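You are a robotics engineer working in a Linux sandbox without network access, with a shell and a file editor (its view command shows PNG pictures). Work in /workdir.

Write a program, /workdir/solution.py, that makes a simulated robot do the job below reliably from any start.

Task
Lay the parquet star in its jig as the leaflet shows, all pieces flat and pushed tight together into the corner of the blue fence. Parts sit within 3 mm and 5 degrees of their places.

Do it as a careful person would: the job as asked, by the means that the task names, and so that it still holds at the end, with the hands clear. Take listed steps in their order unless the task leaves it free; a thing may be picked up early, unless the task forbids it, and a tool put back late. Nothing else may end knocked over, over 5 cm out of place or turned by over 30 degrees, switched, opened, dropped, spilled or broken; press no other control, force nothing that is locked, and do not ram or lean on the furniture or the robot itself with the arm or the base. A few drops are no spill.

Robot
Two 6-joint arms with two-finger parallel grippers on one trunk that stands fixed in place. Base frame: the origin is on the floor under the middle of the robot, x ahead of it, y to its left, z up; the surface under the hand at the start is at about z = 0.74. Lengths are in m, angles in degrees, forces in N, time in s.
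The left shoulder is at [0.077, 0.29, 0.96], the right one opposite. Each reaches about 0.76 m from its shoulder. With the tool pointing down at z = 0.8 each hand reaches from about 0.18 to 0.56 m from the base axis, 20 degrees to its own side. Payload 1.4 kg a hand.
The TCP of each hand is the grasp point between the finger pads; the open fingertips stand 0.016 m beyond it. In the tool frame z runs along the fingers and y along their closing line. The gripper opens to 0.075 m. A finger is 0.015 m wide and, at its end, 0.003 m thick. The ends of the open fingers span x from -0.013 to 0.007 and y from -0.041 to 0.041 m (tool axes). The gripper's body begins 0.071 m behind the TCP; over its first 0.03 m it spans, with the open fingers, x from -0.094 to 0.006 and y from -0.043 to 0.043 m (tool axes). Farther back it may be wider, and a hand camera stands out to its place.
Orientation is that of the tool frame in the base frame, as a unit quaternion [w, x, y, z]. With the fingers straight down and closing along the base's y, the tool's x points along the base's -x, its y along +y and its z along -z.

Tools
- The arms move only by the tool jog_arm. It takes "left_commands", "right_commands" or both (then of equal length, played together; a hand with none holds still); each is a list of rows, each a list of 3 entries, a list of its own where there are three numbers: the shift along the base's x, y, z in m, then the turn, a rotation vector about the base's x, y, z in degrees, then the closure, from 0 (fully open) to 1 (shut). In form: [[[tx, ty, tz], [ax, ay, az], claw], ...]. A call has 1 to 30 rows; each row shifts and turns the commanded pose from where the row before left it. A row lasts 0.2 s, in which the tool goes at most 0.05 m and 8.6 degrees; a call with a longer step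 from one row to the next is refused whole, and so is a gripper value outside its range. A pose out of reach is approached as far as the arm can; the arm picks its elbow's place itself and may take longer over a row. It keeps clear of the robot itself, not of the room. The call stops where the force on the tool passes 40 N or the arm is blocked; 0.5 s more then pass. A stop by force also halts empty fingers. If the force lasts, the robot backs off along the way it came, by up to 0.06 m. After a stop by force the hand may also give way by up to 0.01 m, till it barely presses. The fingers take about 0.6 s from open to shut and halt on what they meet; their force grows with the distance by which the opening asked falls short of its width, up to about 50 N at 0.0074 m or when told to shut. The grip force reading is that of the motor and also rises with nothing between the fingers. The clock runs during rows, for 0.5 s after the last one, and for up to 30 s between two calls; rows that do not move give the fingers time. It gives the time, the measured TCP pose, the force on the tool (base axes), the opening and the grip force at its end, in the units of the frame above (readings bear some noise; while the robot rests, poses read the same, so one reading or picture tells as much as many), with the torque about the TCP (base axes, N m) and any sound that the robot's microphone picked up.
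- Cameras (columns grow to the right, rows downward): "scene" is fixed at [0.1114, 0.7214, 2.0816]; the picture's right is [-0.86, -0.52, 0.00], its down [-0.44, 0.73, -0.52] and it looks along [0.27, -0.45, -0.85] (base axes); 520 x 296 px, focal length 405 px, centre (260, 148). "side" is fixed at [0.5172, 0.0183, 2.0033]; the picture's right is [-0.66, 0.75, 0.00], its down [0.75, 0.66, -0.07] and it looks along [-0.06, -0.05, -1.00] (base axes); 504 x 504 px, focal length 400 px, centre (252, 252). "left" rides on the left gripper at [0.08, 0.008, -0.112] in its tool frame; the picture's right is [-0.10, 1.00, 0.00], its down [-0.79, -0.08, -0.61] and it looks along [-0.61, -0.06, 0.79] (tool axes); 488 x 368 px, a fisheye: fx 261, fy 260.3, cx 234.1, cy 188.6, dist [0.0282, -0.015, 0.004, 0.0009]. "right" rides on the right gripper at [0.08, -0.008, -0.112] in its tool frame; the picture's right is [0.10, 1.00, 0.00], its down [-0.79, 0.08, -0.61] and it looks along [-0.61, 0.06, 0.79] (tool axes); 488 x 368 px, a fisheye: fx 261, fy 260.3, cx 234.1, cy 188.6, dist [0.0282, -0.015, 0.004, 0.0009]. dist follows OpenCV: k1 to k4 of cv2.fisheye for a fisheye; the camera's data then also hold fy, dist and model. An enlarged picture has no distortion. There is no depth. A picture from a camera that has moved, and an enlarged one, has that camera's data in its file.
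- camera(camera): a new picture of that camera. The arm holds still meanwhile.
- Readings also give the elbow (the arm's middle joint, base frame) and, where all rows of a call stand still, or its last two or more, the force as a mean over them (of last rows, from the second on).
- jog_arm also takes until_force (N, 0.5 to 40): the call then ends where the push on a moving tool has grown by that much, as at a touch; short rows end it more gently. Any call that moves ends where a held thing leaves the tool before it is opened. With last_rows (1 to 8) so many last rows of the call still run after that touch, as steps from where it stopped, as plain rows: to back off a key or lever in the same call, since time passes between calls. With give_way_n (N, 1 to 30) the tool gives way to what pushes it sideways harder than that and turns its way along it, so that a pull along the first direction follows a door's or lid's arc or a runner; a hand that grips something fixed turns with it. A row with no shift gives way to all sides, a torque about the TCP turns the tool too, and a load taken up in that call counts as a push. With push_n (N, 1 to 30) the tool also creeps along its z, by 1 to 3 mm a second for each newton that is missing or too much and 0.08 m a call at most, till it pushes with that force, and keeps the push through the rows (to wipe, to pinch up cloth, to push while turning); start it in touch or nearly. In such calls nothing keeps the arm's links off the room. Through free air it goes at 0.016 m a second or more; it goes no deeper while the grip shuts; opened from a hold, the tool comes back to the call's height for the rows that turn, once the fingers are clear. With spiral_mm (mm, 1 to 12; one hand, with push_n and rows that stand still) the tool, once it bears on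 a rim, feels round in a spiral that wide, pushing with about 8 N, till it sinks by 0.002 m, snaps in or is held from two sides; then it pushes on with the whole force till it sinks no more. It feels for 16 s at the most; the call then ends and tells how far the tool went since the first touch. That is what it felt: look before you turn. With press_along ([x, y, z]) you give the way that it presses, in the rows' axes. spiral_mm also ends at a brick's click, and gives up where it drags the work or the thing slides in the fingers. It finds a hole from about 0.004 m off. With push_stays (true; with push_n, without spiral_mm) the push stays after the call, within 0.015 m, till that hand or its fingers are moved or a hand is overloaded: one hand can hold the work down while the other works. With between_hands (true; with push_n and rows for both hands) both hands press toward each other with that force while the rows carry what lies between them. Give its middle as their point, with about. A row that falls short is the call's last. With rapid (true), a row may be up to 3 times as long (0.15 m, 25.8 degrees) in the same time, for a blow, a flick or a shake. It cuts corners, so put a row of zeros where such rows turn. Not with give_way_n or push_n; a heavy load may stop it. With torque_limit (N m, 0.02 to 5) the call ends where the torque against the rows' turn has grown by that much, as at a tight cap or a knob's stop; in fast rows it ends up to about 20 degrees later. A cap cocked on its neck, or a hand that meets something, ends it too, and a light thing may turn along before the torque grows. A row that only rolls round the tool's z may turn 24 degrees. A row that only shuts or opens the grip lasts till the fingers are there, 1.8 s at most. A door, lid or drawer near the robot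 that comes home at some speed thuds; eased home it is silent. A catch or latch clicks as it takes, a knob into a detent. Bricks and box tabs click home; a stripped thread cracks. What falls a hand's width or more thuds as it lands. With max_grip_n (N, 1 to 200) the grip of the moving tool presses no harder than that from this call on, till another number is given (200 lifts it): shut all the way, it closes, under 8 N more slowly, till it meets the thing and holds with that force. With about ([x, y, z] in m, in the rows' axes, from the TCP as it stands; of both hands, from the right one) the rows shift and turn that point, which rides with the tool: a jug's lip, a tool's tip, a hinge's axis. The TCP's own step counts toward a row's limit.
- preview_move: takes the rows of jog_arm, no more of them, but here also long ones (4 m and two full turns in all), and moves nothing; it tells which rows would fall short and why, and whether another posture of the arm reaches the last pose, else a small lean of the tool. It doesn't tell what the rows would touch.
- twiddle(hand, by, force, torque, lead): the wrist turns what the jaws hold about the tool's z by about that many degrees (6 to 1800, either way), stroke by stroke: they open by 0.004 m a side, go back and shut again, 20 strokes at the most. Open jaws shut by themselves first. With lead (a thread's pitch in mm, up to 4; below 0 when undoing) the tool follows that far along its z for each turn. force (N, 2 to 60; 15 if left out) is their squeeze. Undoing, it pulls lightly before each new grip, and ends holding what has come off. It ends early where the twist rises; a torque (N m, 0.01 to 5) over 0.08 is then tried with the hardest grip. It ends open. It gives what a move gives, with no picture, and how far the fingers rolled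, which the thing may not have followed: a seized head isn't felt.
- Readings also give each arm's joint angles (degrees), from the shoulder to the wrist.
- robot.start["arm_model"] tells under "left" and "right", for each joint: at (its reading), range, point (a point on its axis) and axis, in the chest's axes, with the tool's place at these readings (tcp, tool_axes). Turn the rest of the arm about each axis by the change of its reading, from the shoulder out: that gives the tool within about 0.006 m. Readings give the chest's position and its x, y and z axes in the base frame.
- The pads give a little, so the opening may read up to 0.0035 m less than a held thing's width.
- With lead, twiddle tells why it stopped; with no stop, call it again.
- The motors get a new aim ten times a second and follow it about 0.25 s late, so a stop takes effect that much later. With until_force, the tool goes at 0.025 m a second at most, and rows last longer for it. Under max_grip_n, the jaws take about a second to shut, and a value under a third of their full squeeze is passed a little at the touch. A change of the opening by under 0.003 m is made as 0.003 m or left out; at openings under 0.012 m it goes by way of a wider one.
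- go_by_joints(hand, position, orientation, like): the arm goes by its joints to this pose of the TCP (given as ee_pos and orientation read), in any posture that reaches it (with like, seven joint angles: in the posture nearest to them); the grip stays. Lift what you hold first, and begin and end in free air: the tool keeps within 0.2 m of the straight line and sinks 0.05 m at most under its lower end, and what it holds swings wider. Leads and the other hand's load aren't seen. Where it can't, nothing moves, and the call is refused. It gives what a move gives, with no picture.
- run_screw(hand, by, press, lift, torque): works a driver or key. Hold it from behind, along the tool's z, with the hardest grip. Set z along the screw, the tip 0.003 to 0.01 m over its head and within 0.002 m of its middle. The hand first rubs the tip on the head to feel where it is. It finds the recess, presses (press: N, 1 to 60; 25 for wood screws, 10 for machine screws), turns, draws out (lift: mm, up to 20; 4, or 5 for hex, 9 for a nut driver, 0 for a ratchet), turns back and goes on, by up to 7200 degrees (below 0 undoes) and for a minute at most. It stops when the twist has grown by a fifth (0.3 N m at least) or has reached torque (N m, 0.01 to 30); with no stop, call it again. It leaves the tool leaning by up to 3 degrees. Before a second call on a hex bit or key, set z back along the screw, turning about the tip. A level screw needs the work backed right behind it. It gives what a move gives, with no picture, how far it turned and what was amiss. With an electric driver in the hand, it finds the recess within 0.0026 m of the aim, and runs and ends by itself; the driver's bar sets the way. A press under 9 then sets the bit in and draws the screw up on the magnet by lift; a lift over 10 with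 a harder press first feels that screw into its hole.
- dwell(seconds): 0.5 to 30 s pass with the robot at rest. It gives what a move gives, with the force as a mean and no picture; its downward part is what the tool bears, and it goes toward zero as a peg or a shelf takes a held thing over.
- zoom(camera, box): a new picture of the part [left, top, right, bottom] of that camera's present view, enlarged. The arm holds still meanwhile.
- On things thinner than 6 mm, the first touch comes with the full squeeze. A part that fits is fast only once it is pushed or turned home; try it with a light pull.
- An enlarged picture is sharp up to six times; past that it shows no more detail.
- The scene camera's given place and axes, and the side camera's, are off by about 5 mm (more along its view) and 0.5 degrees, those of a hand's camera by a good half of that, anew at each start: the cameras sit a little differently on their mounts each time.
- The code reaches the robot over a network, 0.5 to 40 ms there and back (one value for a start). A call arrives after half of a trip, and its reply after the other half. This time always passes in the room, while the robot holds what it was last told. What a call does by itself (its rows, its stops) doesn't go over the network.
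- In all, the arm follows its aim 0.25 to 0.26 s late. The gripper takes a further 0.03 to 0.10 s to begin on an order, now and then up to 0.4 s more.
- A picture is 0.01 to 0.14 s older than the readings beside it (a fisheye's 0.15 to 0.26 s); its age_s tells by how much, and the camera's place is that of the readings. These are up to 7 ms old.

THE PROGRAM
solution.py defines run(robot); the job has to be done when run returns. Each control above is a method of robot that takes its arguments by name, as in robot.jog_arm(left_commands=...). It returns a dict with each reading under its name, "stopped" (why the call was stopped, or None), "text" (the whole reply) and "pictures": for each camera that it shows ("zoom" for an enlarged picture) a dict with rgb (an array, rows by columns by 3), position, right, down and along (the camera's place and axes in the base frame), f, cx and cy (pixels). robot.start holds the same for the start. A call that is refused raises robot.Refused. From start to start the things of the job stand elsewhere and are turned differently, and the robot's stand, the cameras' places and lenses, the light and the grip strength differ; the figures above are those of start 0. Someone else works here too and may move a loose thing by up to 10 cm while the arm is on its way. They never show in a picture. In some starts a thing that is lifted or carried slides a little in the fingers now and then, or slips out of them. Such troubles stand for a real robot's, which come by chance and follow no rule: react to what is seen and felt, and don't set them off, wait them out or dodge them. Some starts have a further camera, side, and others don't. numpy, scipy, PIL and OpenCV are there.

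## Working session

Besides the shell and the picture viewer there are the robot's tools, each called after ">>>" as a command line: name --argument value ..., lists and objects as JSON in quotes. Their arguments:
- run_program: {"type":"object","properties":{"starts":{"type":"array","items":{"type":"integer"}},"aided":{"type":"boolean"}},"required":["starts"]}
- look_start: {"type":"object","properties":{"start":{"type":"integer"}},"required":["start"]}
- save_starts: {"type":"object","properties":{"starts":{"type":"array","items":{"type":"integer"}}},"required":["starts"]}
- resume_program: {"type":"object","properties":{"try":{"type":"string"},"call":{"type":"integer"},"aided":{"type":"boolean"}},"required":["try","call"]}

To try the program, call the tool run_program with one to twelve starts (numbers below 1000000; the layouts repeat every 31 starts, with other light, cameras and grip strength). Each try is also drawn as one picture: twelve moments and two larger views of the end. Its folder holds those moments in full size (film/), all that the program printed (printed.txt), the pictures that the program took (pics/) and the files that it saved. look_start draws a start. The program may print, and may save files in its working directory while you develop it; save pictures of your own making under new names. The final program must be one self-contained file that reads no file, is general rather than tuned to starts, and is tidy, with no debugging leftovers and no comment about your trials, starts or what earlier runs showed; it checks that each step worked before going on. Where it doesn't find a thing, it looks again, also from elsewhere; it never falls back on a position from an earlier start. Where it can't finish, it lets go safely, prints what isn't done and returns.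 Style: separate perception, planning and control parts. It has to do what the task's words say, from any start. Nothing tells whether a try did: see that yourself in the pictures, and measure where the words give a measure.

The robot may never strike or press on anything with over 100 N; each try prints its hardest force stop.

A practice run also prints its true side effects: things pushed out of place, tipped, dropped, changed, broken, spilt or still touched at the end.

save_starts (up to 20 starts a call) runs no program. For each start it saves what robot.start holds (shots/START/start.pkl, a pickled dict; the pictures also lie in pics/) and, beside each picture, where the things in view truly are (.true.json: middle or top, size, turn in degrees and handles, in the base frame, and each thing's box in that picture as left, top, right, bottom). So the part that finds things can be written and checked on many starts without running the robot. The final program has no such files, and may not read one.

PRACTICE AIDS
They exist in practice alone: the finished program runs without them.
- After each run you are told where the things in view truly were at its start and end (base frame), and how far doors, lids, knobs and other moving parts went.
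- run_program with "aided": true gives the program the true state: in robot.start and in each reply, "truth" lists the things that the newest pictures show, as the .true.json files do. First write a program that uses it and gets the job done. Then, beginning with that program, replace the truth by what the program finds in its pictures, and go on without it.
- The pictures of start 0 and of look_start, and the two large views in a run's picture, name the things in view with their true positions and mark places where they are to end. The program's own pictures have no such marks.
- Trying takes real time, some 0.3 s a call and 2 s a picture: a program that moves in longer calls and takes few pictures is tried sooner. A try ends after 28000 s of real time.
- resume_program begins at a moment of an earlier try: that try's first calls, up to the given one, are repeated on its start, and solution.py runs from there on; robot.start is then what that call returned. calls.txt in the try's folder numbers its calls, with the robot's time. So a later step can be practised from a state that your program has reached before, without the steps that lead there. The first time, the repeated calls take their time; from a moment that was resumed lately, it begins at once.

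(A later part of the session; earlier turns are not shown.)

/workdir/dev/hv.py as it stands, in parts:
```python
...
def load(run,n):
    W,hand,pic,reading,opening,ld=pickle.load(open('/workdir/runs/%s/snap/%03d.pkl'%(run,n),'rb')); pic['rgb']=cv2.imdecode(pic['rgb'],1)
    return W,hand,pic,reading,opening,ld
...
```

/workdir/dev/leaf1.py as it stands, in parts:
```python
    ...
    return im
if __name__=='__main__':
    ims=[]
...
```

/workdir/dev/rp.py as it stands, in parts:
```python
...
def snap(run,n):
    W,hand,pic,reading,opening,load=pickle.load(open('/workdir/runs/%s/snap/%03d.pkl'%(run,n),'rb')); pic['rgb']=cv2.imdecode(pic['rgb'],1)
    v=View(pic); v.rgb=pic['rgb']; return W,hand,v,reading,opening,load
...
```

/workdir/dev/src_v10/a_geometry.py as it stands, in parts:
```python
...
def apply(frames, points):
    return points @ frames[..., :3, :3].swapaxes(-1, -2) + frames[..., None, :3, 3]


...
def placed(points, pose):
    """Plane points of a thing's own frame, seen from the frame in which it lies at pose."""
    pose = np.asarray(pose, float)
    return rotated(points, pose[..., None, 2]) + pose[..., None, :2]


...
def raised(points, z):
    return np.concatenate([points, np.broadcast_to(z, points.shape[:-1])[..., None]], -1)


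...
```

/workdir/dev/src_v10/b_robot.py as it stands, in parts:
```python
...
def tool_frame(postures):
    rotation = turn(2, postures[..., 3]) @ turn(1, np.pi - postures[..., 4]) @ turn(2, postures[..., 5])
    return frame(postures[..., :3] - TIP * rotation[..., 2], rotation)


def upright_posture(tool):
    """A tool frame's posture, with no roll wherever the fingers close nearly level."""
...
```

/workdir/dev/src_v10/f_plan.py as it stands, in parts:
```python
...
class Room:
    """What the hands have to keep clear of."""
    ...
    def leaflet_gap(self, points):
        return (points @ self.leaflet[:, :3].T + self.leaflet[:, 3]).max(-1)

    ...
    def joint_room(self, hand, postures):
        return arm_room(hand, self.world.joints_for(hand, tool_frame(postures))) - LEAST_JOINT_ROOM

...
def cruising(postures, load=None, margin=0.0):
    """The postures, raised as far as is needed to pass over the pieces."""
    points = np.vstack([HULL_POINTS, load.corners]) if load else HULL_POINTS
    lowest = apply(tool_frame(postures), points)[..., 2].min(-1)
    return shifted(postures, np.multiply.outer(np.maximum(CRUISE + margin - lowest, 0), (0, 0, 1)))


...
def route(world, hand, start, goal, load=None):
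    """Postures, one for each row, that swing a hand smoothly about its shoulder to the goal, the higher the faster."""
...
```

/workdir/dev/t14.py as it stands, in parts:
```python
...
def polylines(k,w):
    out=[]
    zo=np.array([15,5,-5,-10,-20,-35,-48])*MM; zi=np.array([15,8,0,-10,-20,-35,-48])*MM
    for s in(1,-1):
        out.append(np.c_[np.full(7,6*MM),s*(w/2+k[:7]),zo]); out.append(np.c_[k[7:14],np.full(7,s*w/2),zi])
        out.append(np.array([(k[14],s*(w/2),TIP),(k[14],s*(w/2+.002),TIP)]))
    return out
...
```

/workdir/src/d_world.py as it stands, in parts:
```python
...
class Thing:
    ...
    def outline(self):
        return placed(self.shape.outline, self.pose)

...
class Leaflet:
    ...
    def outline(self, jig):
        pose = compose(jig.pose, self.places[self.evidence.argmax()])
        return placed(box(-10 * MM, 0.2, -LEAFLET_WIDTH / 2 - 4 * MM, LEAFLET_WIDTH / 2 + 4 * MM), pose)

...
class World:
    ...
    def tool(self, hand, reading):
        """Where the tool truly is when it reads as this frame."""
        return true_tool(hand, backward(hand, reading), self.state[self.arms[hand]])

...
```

View /tmp/a.png

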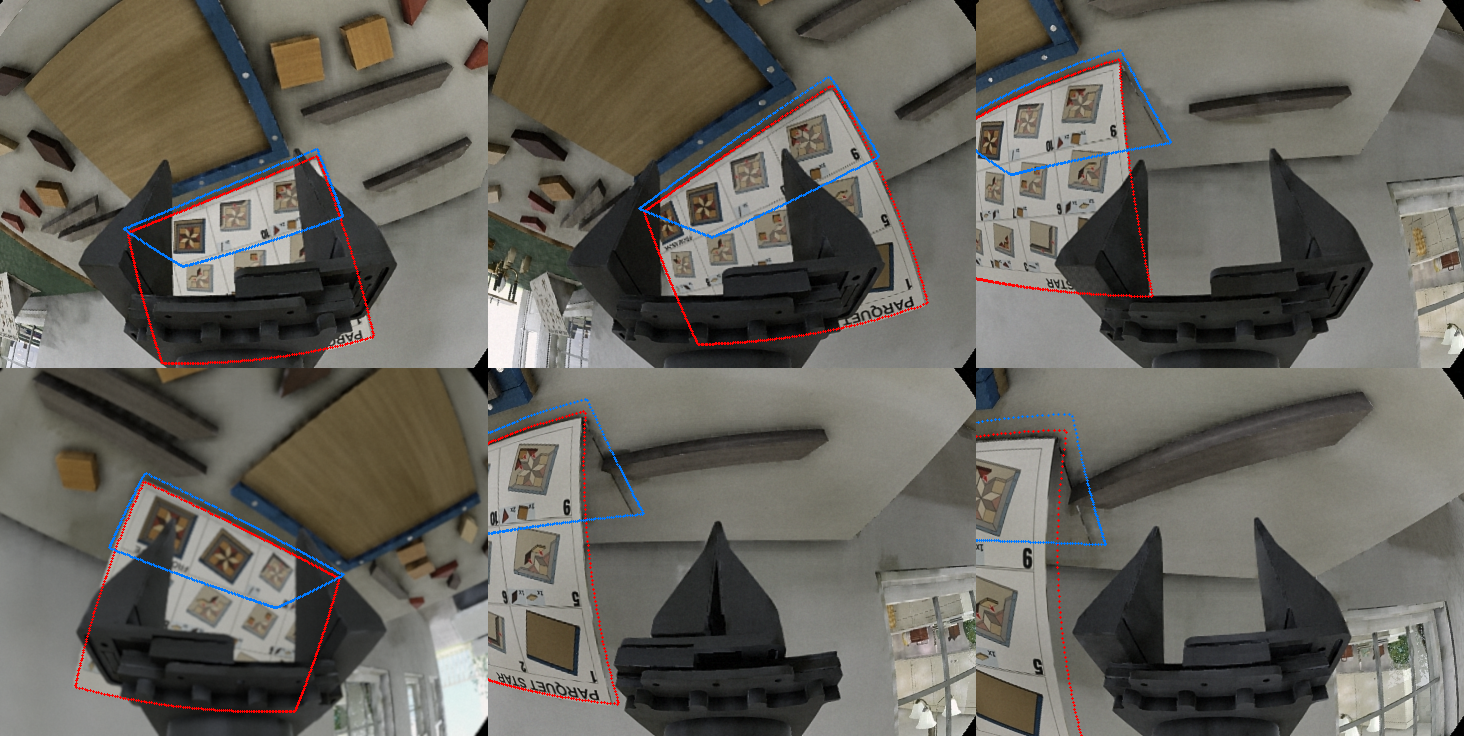

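```bash
cd /workdir; sed -n 330,560p src/f_plan.py
```

```text
        share = np.where(rng.random(count) < 0.5, rng.normal(0, 0.2, count), rng.uniform(-1, 1, count))
        pushes[:, SIDEWAYS] = abs(share) * np.where(share > 0, sideways.max(1), sideways.min(1))
        faces, sides = -normals(outlines), length(np.roll(outlines, -1, 1) - outlines)
        face = ((faces * direction(way)[:, None]).sum(-1) * (sides > MM) + rng.uniform(0, 0.4, (count, 4))).argmax(1)
        offset = self.poses[piece, :2] - np.array([shoulder(name)[:2] for name in HANDS])[hand]
        style = rng.choice(4, count, p=(0.4, 0.15, 0.3, 0.15))
        square_on = bearing(faces[rows, face]) + np.pi * rng.integers(0, 2, count) + np.pi / 2 * (style == 1)
        pushes[:, HEADING] = np.where(style < 2, square_on, bearing(offset) + rng.normal(0, 20 * DEG, count))
        pushes[:, TILT] = np.clip((length(offset) - 0.45) * 3.6 + rng.normal(0.1, 0.22, count), -10 * DEG, 50 * DEG)
        widest = np.clip(sides[rows, face] - 18 * MM, 14 * MM, MAX_OPENING)
        pushes[:, OPENING] = (style == 0) * (rng.random(count) < 0.8) * widest * rng.choice((0.75, 1), count)
        stretched = (length(offset) > 0.63) & (style != 0) & (rng.random(count) < (length(offset) - 0.6) / 0.1)
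        pushes[stretched, HEADING] = (bearing(offset) + rng.normal(0, 6 * DEG, count))[stretched]
        pushes[stretched, TILT] = rng.uniform(45, 66, stretched.sum()) * DEG
        pushes[stretched, ROLL] = rng.uniform(-90, 90, stretched.sum()) * DEG
        by_trunk = (style > 1) & (rng.uniform(0, 40 * MM, count) > self.poses[piece, 0] - NEAREST_GRIP)
        pushes[by_trunk, HEADING] = rng.normal(0, 25 * DEG, by_trunk.sum())
        pushes[by_trunk, TILT] = rng.uniform(-28, -10, by_trunk.sum()) * DEG
        pushes[:, RUN_UP] = rng.uniform(3 * MM, 7 * MM, count)
        return pushes

    def prepare(self, pushes, most):
        """The pushes that a hand can make, with their first postures, longest strokes and effort."""
        ways, piece = direction(pushes[:, WAY]), pushes[:, PIECE].astype(int)
        starts = posture(np.zeros(3), *pushes[:, [HEADING, TILT, ROLL]].T)
        tips = apply(tool_frame(starts)[:, None], finger_corners(pushes[:, OPENING])[:, :, 0])
        starts[:, 2] = self.level + FINGER_HEIGHT + MM - tips[..., 2].min((1, 2))
        prints, _ = finger_prints(starts, pushes[:, OPENING], self.level + THICKNESS)
        starts[:, :2] = self.poses[piece, :2] + pushes[:, [SIDEWAYS]] * ways[:, ::-1] * (-1, 1) - 0.17 * ways
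        for _ in range(7):
            apart = gap(prints + starts[:, None, None, :2], self.outlines[piece, None]).min(1)
            starts[:, :2] += (apart - pushes[:, RUN_UP])[:, None] * ways
        keep = np.flatnonzero(apart < pushes[:, RUN_UP] + MM)
        keep = keep[self.spare(pushes[keep], starts[keep]) > 0]
        gaps = self.room.finger_gap(starts[keep], pushes[keep, OPENING])
        keep, gaps = keep[gaps > MM][:most], gaps[gaps > MM][:most]
        pushes, starts = pushes[keep], starts[keep]
        marks = np.linspace(0, self.steps, 8)
        path = shifted(starts[:, None], SLIDE_STEP * marks[:, None] * ways[keep, None])
        clear = (self.spare(pushes, path) > 0) & (self.room.body_gap(path, pushes[:, [OPENING]]) > 3 * MM)
        free = np.cumprod(clear, 1).sum(1)
        effort = np.exp(-gaps / (1.5 * MM)) + 0.1 * abs(pushes[:, ROLL]) + 0.1 * np.maximum(pushes[:, TILT] - 0.6, 0)
        effort += self.room.misgiving(starts) + 0.3 * np.exp(-self.spare(pushes, starts) / (4 * DEG))
        return pushes[free > 1], starts[free > 1], marks[free - 1][free > 1], effort[free > 1]

    def spare(self, pushes, postures):
        """The joint room that each push's hand has at its postures."""
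        spare = np.zeros(postures.shape[:-1])
        for index, hand in enumerate(HANDS):
            own = pushes[:, HAND] == index
            spare[own] = self.room.working_room(hand, postures[own], self.level)
        return spare

    def rate(self, pushes, starts, longest, effort, repeats=1):
        """The cost after each push and each step of it, over repeats with errors, and the poses."""
        errors = self.rng.normal(0, 1, (repeats, 3)) * (np.arange(repeats) > 0)[:, None]
        prints, _ = finger_prints(starts, pushes[:, OPENING], self.level + THICKNESS)
        erring = prints + 1.3 * MM * errors[:, None, None, None, :2]
        poses = slide([piece.shape for piece in self.pieces], self.poses, self.room.walls(self.level),
                      erring.reshape(-1, 2, 4, 2), np.tile(direction(pushes[:, WAY]), (repeats, 1)), self.steps + 1,
                      np.repeat(np.exp(0.35 * errors[:, 2]), len(pushes)))
        costs = self.cost(poses).reshape(repeats, len(pushes), -1).mean(0)
        steps = np.arange(self.steps + 1)
        costs = sum(odds * costs[:, np.maximum(steps + lag, 0)] for lag, odds in STROKE_ERRORS.items())
        costs += effort[:, None] + 0.025 * steps + self.tipping(pushes, prints, poses)
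        return np.where(steps <= longest[:, None], costs, np.inf), poses

    def tipping(self, pushes, prints, poses):
        """A cost for the steps in which an overhanging finger bears near a sharp corner, which may tip the piece."""
        piece = pushes[:, PIECE].astype(int)
        stout = np.array([np.inf if piece.shape is SQUARE else piece.shape.radius - 17 * MM for piece in self.pieces])
        middles = poses[np.arange(len(pushes)), :, piece, :2]
        moving = length(np.diff(middles, axis=1)) > 0.1 * MM
        middles = middles - SLIDE_STEP * np.arange(middles.shape[1])[:, None] * direction(pushes[:, [WAY]])
        levers = ((middles[:, 1:, None, None] - prints[:, None]) * normals(prints)[:, None]).sum(-1).max(-1).min(-1)
        overhang = pushes[:, [TILT]] * (np.cos(pushes[:, [WAY]] - pushes[:, [HEADING]]) < 0.2)
        risky = moving & (levers > stout[piece, None])
        return np.interp(overhang, (28 * DEG, 42 * DEG), (0, 1.5)) * np.cumsum(risky, 1)

    def best(self, pushes):
        """The best of these pushes and of their neighbours, or None if none is worth making."""
        for most, kept in ((200, 10), (110, 8)):
            batch = self.prepare(pushes, most)
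            if not len(batch[0]):
                return None
            leaders = np.argsort(self.rate(*batch)[0].min(1))[:kept]
            batch = [part[leaders] for part in batch]
            jiggled = np.tile(batch[0], (30, 1))
            pushes = np.vstack([batch[0], jiggled + self.rng.normal(0, 1, jiggled.shape) * PUSH_JIGGLE])
        costs, poses = self.rate(*batch, repeats=9)
        index, step = np.unravel_index(costs.argmin(), costs.shape)
        push, start = batch[0][index], batch[1][index]
        gain = float(self.cost(self.poses[None, None])[0, 0] - costs.min())
        if gain < LEAST_GAIN:
            return None
        outcome = dict(zip(self.pieces, poses[index, max(step - 1, 0)]))
        return Push(list(HANDS)[int(push[HAND])], self.pieces[int(push[PIECE])], start, push[OPENING],
                    step * SLIDE_STEP * direction(push[WAY]), outcome, gain)

    def best_drag(self, hands):
        """The best way to draw the first piece along a free path with a finger laid on its top."""
        piece, steps, ways = self.pieces[0], np.arange(self.steps + 1), direction(np.arange(0, 360, 10) * DEG)
        poses = np.tile(self.poses, (len(ways), len(steps), 1, 1))
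        poses[:, :, 0, :2] += SLIDE_STEP * steps[:, None] * ways[:, None]
        gaps = Room(self.room.world, but=piece).piece_gap(piece.shape, poses[:, :, 0], self.level)
        free = np.cumprod(gaps > min(gaps[0, 0], 3 * MM) - 0.3 * MM, 1)
        costs = np.where(free, self.cost(poses) + 0.025 * steps, np.inf)
        gains = costs[0, 0] - costs
        hand = min(hands, key=lambda hand: length(piece.pose[:2] - shoulder(hand)[:2]))
        plans = []
        for side, tilt, opening in itertools.product((1, -1), DRAG_TILTS, (0, 35 * MM)):
            heading = bearing(piece.pose[:2] - shoulder(hand)[:2]) - side * 16 * DEG
            postures, touches, wedges = finger_on_top(piece, heading, tilt, side * np.pi / 2, opening)
            usable = (self.room.joint_room(hand, postures) > 0) & (self.room.body_gap(postures, opening) > 6 * MM)
            if not usable.any():
                continue
            postures, touches, wedges = postures[usable], touches[usable], wedges[usable]
            steady = np.tanh(-outside(touches + TIPPING_LEAD * ways[:, None, None], piece.outline) / (5 * MM))
            holds = np.clip(0.3 + np.moveaxis(wedges @ ways.T, -1, 0), 0, 1)
            off_middle = length(touches[:, 0] - piece.pose[:2])
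            odds = (steady * holds).mean(-1) - 0.07 * self.room.misgiving(postures) - 2 * off_middle
            for way, touch in enumerate(odds.argmax(1)):
                track = touches[touch, 0] + (SLIDE_STEP * steps[:, None] + TIPPING_LEAD / 2) * ways[way]
                step = gains[way, :max((outside(track, piece.outline) < 0).sum(), 7)].argmax()
                gain = gains[way, step] * odds[way, touch] * (1 - tilt / 4)
                plans.append(Push(hand, piece, postures[touch], opening, (step * SLIDE_STEP + DRAG_SLACK) * ways[way],
                                  {piece: poses[way, step, 0]}, gain, drag=True))
        for plan in sorted(plans, key=lambda plan: -plan.gain):
            end = shifted(plan.posture, plan.stroke)[None]
            if plan.gain <= LEAST_GAIN:
                break
            if self.room.body_gap(end, plan.opening) > 6 * MM and self.room.joint_room(hand, end) > 0:
                return plan
        return None


def finger_on_top(piece, heading, tilt, roll, opening):
    """Postures that lay a slanting finger on a piece; for each, and for some errors of it, where the
    finger touches and which way it wedges the piece. It wedges where its tip reaches over an edge."""
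    bare = posture(np.zeros(3), heading, tilt, roll)
    edges = min(apply(tool_frame(bare), finger_corners(opening)[:, :2, 2:]), key=lambda finger: finger[..., 2].min())
    tip = edges[0].mean(0)
    underside = np.linspace(edges[0], edges[1], 14)[:9]
    underside = np.concatenate([underside.mean(1, keepdims=True), underside], 1).reshape(-1, 3) - tip
    errors = np.vstack([(0, 0), 3 * MM * direction(np.arange(6) * np.pi / 3)])
    tips = piece.pose[:2] + np.array(list(itertools.product(np.arange(-36, 37, 2) * MM, repeat=2)))
    points = tips[:, None, None] + errors[:, None] + underside[:, :2]
    over = outside(points, piece.outline) < 0
    usable, first = over.any(-1).all(-1), over.argmax(-1)
    touches = np.take_along_axis(points, first[..., None, None], 2)[usable, :, 0]
    across = normals(piece.outline)
    crossed = (touches @ across.T - (across * piece.outline).sum(1)).argmax(-1)
    return (shifted(bare, raised(tips[usable], piece.level + THICKNESS) - tip), touches,
            -across[crossed] * (first[usable, :, None] > 2))


def misfit(shape, poses, target):
    """About how far a piece's corners are from where they belong."""
    twist = wrap(poses[..., 2] - target[2], shape.period)
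    return np.hypot(length(poses[..., :2] - target[:2]), 0.7 * shape.radius * twist)


def plan_seating(world, targets, rng, hands=tuple(HANDS)):
    """The push that brings pieces nearest to their targets, given as (pose, tolerance) in the room."""
    on_board = [piece for piece in world.pieces if piece.present and piece.level == BOARD]
    pieces = list(targets) + [piece for piece in on_board if piece not in targets]

    def cost(poses):
        return sum(np.hypot(misfit(piece.shape, poses[:, :, i], target), tolerance) / MM
                   for i, (piece, (target, tolerance)) in enumerate(targets.items()))

    errors = np.array([misfit(piece.shape, piece.pose, target) for piece, (target, _) in targets.items()])
    ways = np.array([bearing(target[:2] - piece.pose[:2] + MM) for piece, (target, _) in targets.items()])
    search = PushSearch(world, pieces, cost, min(errors.max() * 1.2 + 22 * MM, 80 * MM), rng)
    return search.best(search.draw(errors**2, ways, 30 * DEG, hands))


def grip_reach():
    """How far from its shoulder a hand grips, for headings from 0 to 180 degrees off the arm's."""
    radii = np.arange(0.3, 0.75, 0.004)
    tips = raised(shoulder("left")[:2] + np.outer(radii, (1, 0)), TABLE + 8 * MM)[:, None, None]
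    low = posture(tips, np.arange(0, 181, 5)[:, None] * DEG, TILTS)
    spare = joint_room(backward("left", tool_frame(np.stack([low, shifted(low, (0, 0, CRUISE - TABLE))])))).min(0)
    return (radii[:, None] * (spare > LEAST_JOINT_ROOM).any(-1)).max(0)


GRIP_REACH = grip_reach()


def grip_lack(shape, poses, others, margin):
    """About how far a piece has to move before a hand can grip it among these outlines."""
    points, headings = placed(GRIPS[shape][:, :2], poses), poses[..., None, 2] + GRIPS[shape][:, 2]
    arms = points - np.array([shoulder(hand)[:2] for hand in HANDS]).reshape((2,) + (1,) * (points.ndim - 1) + (2,))
    reach = np.interp(abs(wrap(headings - bearing(arms))), np.arange(0, 181, 5) * DEG, GRIP_REACH)
    too_near = NEAREST_GRIP - LEAN_BACK * np.maximum(np.cos(headings), 0) - points[..., 0]
    out_of_reach = np.maximum(np.maximum((length(arms) - reach).min(0), too_near) + margin, 0)
    aside = GRIP_WIDTH[shape] / 2 + 5 * MM
    pads = np.array(list(itertools.product((-14 * MM, 0, 14 * MM), (-aside, aside))))
    pads = (points[..., None, :] + rotated(pads, headings[..., None])).reshape(poses.shape[:-1] + (-1, 2))
    across = normals(others)
    apart = (across @ pads.swapaxes(-1, -2)[..., None, :, :] - (across * others).sum(-1)[..., None]).max(-2).min(-2)
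    cramped = np.maximum(5 * MM + margin / 2 - apart.reshape(headings.shape + (-1,)).min(-1), 0)
    return (out_of_reach + 1.5 * cramped + 8 * MM * GRIPS[shape][:, 3]).min(-1)


def plan_fetch(world, piece, margin, rng, hands=tuple(HANDS)):
    """The push or drag that brings a piece nearest to where it can be gripped."""
    pieces = [piece] + [other for other in world.pieces if other is not piece and other.present
                        and other.level == piece.level and gap(other.outline, piece.outline) < 0.11]
    walls = Room(world).walls(piece.level)
    shoulders = np.array([shoulder(hand)[:2] for hand in HANDS])

    def remoteness(poses):
        beyond = np.maximum(length(poses[..., None, :2] - shoulders).min(-1) - 0.7 + 4 * margin, 0)
        return 1.5 * beyond + 3 * np.maximum(outside(poses[..., :2], world.work_area) + 10 * MM, 0)

    def cost(poses):
        some = poses[:, ::3]
        others = [placed(other.shape.outline, some[:, :, i]) for i, other in enumerate(pieces) if i]
        others = np.stack(others + [np.broadcast_to(wall, some.shape[:2] + wall.shape) for wall in walls], 2)
        shoved = length(some[:, :, 1:, :2] - search.poses[1:, :2]).sum(-1) * (0.1 if piece.level == TABLE else 1)
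        total = grip_lack(piece.shape, some[:, :, 0], others, margin) + remoteness(some).sum(-1) + shoved
        return np.repeat(total, 3, 1)[:, :poses.shape[1]] / (3 * MM)

    search = PushSearch(world, pieces, cost, 84 * MM, rng)
    shares = np.array([4.0] + [gap(other.outline, piece.outline) < 15 * MM for other in pieces[1:]])
    drag = search.best_drag(hands)
    if drag and length(piece.pose[:2] - shoulders).min() > 0.675:
        return drag
    ways = np.full(len(pieces), np.pi * (piece.pose[0] > NEAREST_GRIP))
    push = search.best(search.draw(shares, ways, 80 * DEG, hands, 5000))
```

```bash
cd /workdir/dev; cat > leaf3.py <<'EOF'
from rp import *
def top(W,extra,path,load,size=520):
    im=np.full((size,size,3),255,np.uint8)
    c=path[len(path)//3,:2]
    def px(p): return np.int32(np.c_[size/2-(p[:,1]-c[1])*650,size/2-(p[:,0]-c[0])*650]*16)
    cv2.polylines(im,[px(W.leaflet.outline(W.jig))],True,(255,120,0),2,cv2.LINE_AA,4)
    cv2.polylines(im,[px(placed(BOARD_OUTLINE,W.jig.pose))],True,(0,120,120),1,cv2.LINE_AA,4)
    for p in W.pieces:
        if p.present: cv2.polylines(im,[px(p.outline)],True,(120,120,120),1,cv2.LINE_AA,4)
    for i,p in enumerate(path):
        t=tool_frame(p)
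        if load: cv2.polylines(im,[px(apply(t@load.grasp,raised(load.piece.shape.outline,0))[:,:2])],True,(0,0,255) if i else (0,160,0),1 if i else 2,cv2.LINE_AA,4)
    cv2.polylines(im,[px(path[:,:2])],False,(0,0,0),1,cv2.LINE_AA,4)
    cv2.putText(im,extra,(4,14),0,0.5,(0,0,0))
    return im
if __name__=='__main__':
    ims=[]
    for a in sys.argv[1:]:
        run,n=a.split(':'); W,hand,v,reading,opening,load=snap(run,int(n))
        room=Room(W); start=cruising(load.origin,load); goal=upright_posture(W.tool(hand,reading))
        path=np.vstack([start,route(W,hand,start,goal,load)]); t=tool_frame(path)
        print(a,hand,np.round(start[:3]*1e3),np.round(start[3:]/DEG),np.round(goal[3:]/DEG),'\n',np.int32(room.leaflet_gap(apply(t,load.corners)).min(1)*1e3),'\n',np.int32(room.leaflet_gap(apply(t,HULL_POINTS)).min(1)*1e3),'\n',np.int32(room.joint_room(hand,path)/DEG))
        ims.append(top(W,a,path,load))
    while len(ims)%3: ims.append(ims[0]*0)
    cv2.imwrite('/tmp/a.png',np.vstack([np.hstack(ims[i:i+3]) for i in range(0,len(ims),3)]))
EOF
python leaf3.py 064_start203:123 067_start172:37 067_start199:134 065_start175:113 064_start208:138 063_start200:146; sed -n 560,720p ../src/f_plan.py
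```

```text
064_start203:123 left [738. 307. 796.] [ 4. 45.  0.] [-1. 45. -0.] 
 [ 38  38  36  33  26  16   4  -9 -25 -36  -6  23  49  72  89 102 110 115 117 119 120 120 121 122 122 122 122 122] 
 [  5   5   3   9   6  -2   6  30  53  82 112 141 168 190 207 219 227 232 234 235 236 237 238 239 241 241 242 242] 
 [ 2  3  5 10 17 26 35 45 55 55 48 40 34 28 24 22 20 20 20 20 20 20 20 20 20 20 20 20]
067_start172:37 left [730. 323. 797.] [366.  45.   0.] [-118.   45.   -0.] 
 [ 41  40  37  31  19   2 -18 -43 -18  24  69 111 148 180 207 231 236 227 218 211 206 203 201 200 199 199] 
 [  7   7  11  13   7   7  33  47  73 103 133 161 183 199 210 216 218 216 200 187 177 170 165 162 161 161] 
 [ 4  5  7 14 22 32 43 55 57 51 45 41 40 41 40 39 38 37 33 28 24 21 19 18 18 18]
067_start199:134 left [630. 346. 795.] [311.  35.   0.] [-89.  35.  -0.] 
 [-15 -15 -17 -20 -26 -18  -5  18  47  79 112 146 178 206 233 255 270 280 287 292 295 296 293 291 290 290 289 289 289] 
 [ 75  75  74  71  66  69  71  78  79 108 138 168 195 219 239 253 263 269 271 271 271 270 270 269 269 269 269 269 269] 
 [ 8  8  9 14 20 28 38 47 50 50 48 42 36 30 25 20 19 19 20 20 20 21 21 21 21 21 21 21 21]
065_start175:113 left [720. 467. 794.] [372.  45.   0.] [-58.  45.   0.] 
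 [ 34  34  32  29  23  14   2   5  11   0  14  29  46  64  82 101 118 133 147 158 167 174 179 184 187 191 193 197 201 205 208 211 213 215 215 216 216] 
 [ 14  14  12   9   3  -5  -7   1  12  25  41  59  78  95 112 129 145 159 171 180 188 193 197 199 202 203 205 206 208 210 211 212 213 214 215 215 215] 
 [ 1  1  2  5  9 15 21 28 36 44 52 60 61 56 51 46 41 38 35 33 31 31 31 31 31 31 31 32 32 32 32 31 31 31 31 31 31]
064_start208:138 left [644. 100. 793.] [295.  45.   0.] [-91.  45.   0.] 
 [ -1  -2  -3  -3   9  29  32  60  89 118 146 170 189 205 219 230 240 248 255 259 262 263 263] 
 [ 19  19  18  24  29  30  22  44  73 103 130 154 173 189 201 210 219 227 234 238 241 242 242] 
 [10 10 12 17 24 34 43 46 46 47 43 37 33 29 27 25 23 21 20 19 19 18 18]
063_start200:146 left [578. 338. 793.] [295.  24.   0.] [-87.  24.  -0.] 
 [  4   5   7  10   8  12  21  32  47  64  84 107 131 156 181 203 226 247 263 275 284 288 290 291] 
 [ 80  80  77  71  60  50  58  46  58  73  91 111 132 154 176 196 215 231 244 255 263 267 269 269] 
 [21 21 22 23 25 29 31 34 37 41 44 47 46 40 35 29 25 21 17 14 13 11 11 11]
    push = search.best(search.draw(shares, ways, 80 * DEG, hands, 5000))
    return max(filter(None, (push, drag)), key=lambda plan: plan.gain, default=None)


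# ======================================================================================
# Planning: getting a piece to lie flat again
# ======================================================================================

RAKE_STROKES = np.arange(5, 240, 5) * MM
RISE = np.array([0, 0, CRUISE - TABLE])
ROLL_OVER, ROLL_RETREAT = 52 * DEG, 30 * MM


@dataclass
class Rake:
    """Lower the shut fingertips beside a stray piece and move them level."""
    hand: str
    posture: np.ndarray
    stroke: np.ndarray
    cost: float


@dataclass
class Rescue:
    """Grip a stray piece as it is and let it go at a posture where it has room.

    A standing strip is rolled most of the way down first, and the fingers then slip out from under it.
    """
    hand: str
    posture: np.ndarray
    opening: float
    goal: np.ndarray
    rolls: bool
    cost: float


def reach_of(polygon, way):
    """How far a polygon reaches from its origin along a way."""
    across = normals(polygon)
    return ((across * polygon).sum(1) / np.maximum(across @ way, 1e-9)).min() * way


def rake_ways(world, piece, stray):
    """The ways to topple a standing piece or to sweep one off what it rests on, each with its
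    cost, the stroke that it takes, and the height of the piece's edge where it is to be pushed."""
    shape, at = piece.shape, stray.frame
    rim = apply(at, raised(along(closed(inset(shape.outline, -4 * MM)), 6 * MM)[0], THICKNESS / 2))
    normal = direction(bearing(at[:2, 2]))
    for way in (normal, -normal) if stray.standing else direction(np.arange(0, 360, 15) * DEG):
        if stray.standing:
            strokes, landing = np.array([35 * MM]), rim[None, :, :2] + (rim[:, 2:] - rim[:, 2].min() + 6 * MM) * way
            edge = apply(at, raised(reach_of(shape.outline, at[2, :2])[None], THICKNESS / 2))[0, 2]
        else:
            strokes, landing = RAKE_STROKES, rim[:, :2] + RAKE_STROKES[:, None, None] * way
            edge = apply(at, raised(reach_of(shape.outline, -way @ at[:2, :2])[None], THICKNESS))[0, 2]
        heights = world.ground(landing, piece)
        uneven = (heights > np.minimum(heights.min(1, keepdims=True), BOARD)).mean(1)
        costs = strokes / 0.04 + 4 * (uneven > 0) + 8 * uneven
        costs += np.maximum(outside(landing.mean(1), world.work_area) + 10 * MM, 0) / (5 * MM)
        costs += 10 * (outside(landing, world.leaflet.outline(world.jig)).min(1) < 0)
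        yield way, costs.min(), strokes[costs.argmin()], edge


def rakes(room, piece, stray, hand):
    """Pushes, high above everything else, after which a stray piece should lie flat.

    They do little for one that seems flat already, and a standing strip is too low to be pushed over.
    """
    depths = np.array([8, 11] if stray.standing else [1, 4, 7, 10, 13]) * MM
    doubt = 3 * stray.flat + (piece.shape is STRIP) * (1.5 + 8 * stray.standing)
    points, middle = apply(stray.frame, piece.shape.edge_points), stray.middle[:2]
    azimuth = bearing(middle - shoulder(hand)[:2])
    for way, cost, stroke, edge in rake_ways(room.world, piece, stray):
        headings = np.r_[azimuth + np.arange(-60, 61, 20) * DEG, bearing(way), bearing(-way)]
        heading, tilt, depth = np.array(list(itertools.product(headings, np.array([0, 18, 36, 50]) * DEG, depths))).T
        foremost = 6 * MM * np.sin(tilt) * np.sign(direction(heading) @ way)
        starts = posture(raised(np.tile(middle, (len(depth), 1)), edge - depth - foremost), heading, tilt)
        lead = ((finger_prints(starts, 0 * depth, points[:, 2].max())[0] - middle) @ way).max((1, 2))
        rear = ((middle - points[abs(cross(way, points[:, :2] - middle)) < 14 * MM, :2]) @ way).max()
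        starts = shifted(starts, -np.outer(lead + rear + 6 * MM, way))
        path = shifted(starts[:, None], np.outer(np.linspace(0, stroke + 10 * MM, 3 + int(stroke / (15 * MM))), way))
        usable = np.flatnonzero((room.working_room(hand, path, TABLE) > 0).all(1))
        if len(usable):
            path, shut = path[usable], np.zeros(path[usable].shape[:2])
            free = (room.finger_gap(shifted(path, (0, 0, -2 * MM)), shut) > MM) & (room.body_gap(path, shut) > 3 * MM)
            hold = lead / (16 * MM) + (depth - 8 * MM) / (4 * MM) if stray.standing else (13 * MM - depth) / (5 * MM)
            costs = cost + doubt + room.misgiving(starts) + tilt / 2 + hold
            for index in usable[free.all(1)]:
                yield Rake(hand, starts[index], (stroke + 10 * MM) * way, costs[index])


def pinches(shape):
    """Where a piece can be held, by two sides or by its top and bottom: (point, way across, cost)."""
    for x, y, heading, cost in GRIPS[shape]:
        yield np.array([x, y, THICKNESS / 2]), raised(direction(heading + np.pi / 2), 0), cost
    for point, side in itertools.product([np.zeros(2), *(0.7 * shape.core[length(shape.core) < 35 * MM])], (1, -1)):
        yield raised(point, THICKNESS / 2), np.array([0, 0, side]), length(point) / (30 * MM)


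def stray_grips(shape, at, depths):
    """Rows of posture, opening and cost that grip a piece at a frame with the fingers closing level."""
    points = apply(at, shape.edge_points)
    for (point, across, cost), depth in itertools.product(pinches(shape), depths):
        across, tip = at[:3, :3] @ across, apply(at, point[None])[0] - (0, 0, depth)
        heading = bearing(across) - np.pi / 2
        span = cross(direction(heading), (points - tip)[abs((points - tip)[:, :2] @ direction(heading)) < 22 * MM])
        tip[:2] += (span.min() + span.max()) / 2 * direction(heading + np.pi / 2)
        for (tilt, effort), margin in itertools.product(zip(TILTS, TILT_COSTS), (4 * MM, 9 * MM)):
            opening = np.ptp(span) + 2 * margin
            if abs(across[2]) < 0.62 and opening < MAX_OPENING and tip[2] > TABLE + FINGER_HEIGHT:
                yield (*shifted(posture(tip, heading, tilt), (9 * MM * tilt - 3 * MM) * direction(heading)), opening,
                       cost + effort + 4 * across[2] ** 2 + (13 * MM - depth - margin) / (8 * MM))


def release_postures(shape, stray, start, roll, places, level):
    """The postures that set a stray piece, gripped at start and rolled about its length, down at these places."""
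    rolled = stray.frame @ frame(MIDDLE, turn(0, roll)) @ frame(-MIDDLE)
    end = upright_posture(rolled @ inverse(stray.frame) @ tool_frame(start))
    held = relative(np.r_[stray.middle[:2], flat_pose(rolled)[2]], end[[0, 1, 3]])
    height = end[2] - apply(rolled, shape.corners)[:, 2].min() + level + MM
    return posture(raised(placed(held[None, :2], places)[:, 0], height), places[:, 2] + held[2], *end[4:])


def retreated(postures):
    return shifted(postures, -ROLL_RETREAT * direction(postures[..., 3]))


def rescues(room, piece, stray, hand, rng):
    """Grips that take a stray piece to a free place, where it falls flat or can be toppled."""
    rolls = piece.shape is STRIP and bool(stray.standing)
    grips = np.array(list(stray_grips(piece.shape, stray.frame, [-MM] if rolls else [MM, 5 * MM]))).reshape(-1, 8)
    grips = grips[room.working_room(hand, grips[:, :6], TABLE) > 0]
    if not len(grips):
        return
    gaps = room.finger_gap(grips[:, :6], grips[:, 6])
    costs = 3 * stray.standing + grips[:, 7] + np.exp(-np.maximum(gaps, 0) / (2 * MM)) + room.misgiving(grips[:, :6])
    usable = np.flatnonzero((gaps > MM) & (room.body_gap(grips[:, :6], grips[:, 6]) > 3 * MM))
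    cheapest, turns = sorted(usable, key=costs.take)[:8], (ROLL_OVER, -ROLL_OVER) if rolls else [0]
    for (level, places), index, roll in itertools.product(resting_places(room, piece.shape, rng), cheapest, turns):
        start, opening = grips[index, :6], grips[index, 6]
        goals = release_postures(piece.shape, stray, start, roll, places, level)
        ends = np.stack([goals, retreated(goals)] if rolls else [goals])
        fits = np.flatnonzero((room.working_room(hand, ends, TABLE) > 0).all(0))
        if len(fits):
            places, ends = places[fits], ends[:, fits]
            openings = np.full(ends.shape[:2], BORDER if rolls else opening)
            extra = (np.exp(1 - room.piece_gap(piece.shape, places, level) / (15 * MM)) + 0.3 * (level == BOARD)
                     + length(places[:, :2] - stray.middle[:2]) / 0.6 + length(places[:, :2] - (0.35, 0)) / 0.6)
            extra[np.minimum(room.finger_gap(ends, openings), room.body_gap(ends, openings)).min(0) < 3 * MM] = np.inf
            if np.isfinite(extra.min()):
                yield Rescue(hand, start, opening, ends[0, extra.argmin()], rolls, costs[index] + extra.min() - 0.8)


def plan_remedy(world, piece, stray, rng, hands=tuple(HANDS)):
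    """The cheapest rake or rescue for a piece that does not lie flat."""
    room = Room(world, but=piece)
    plans = [plan for hand in hands
             for plan in (*rakes(room, piece, stray, hand), *rescues(room, piece, stray, hand, rng))]
    return min(plans, key=lambda plan: plan.cost, default=None)
```

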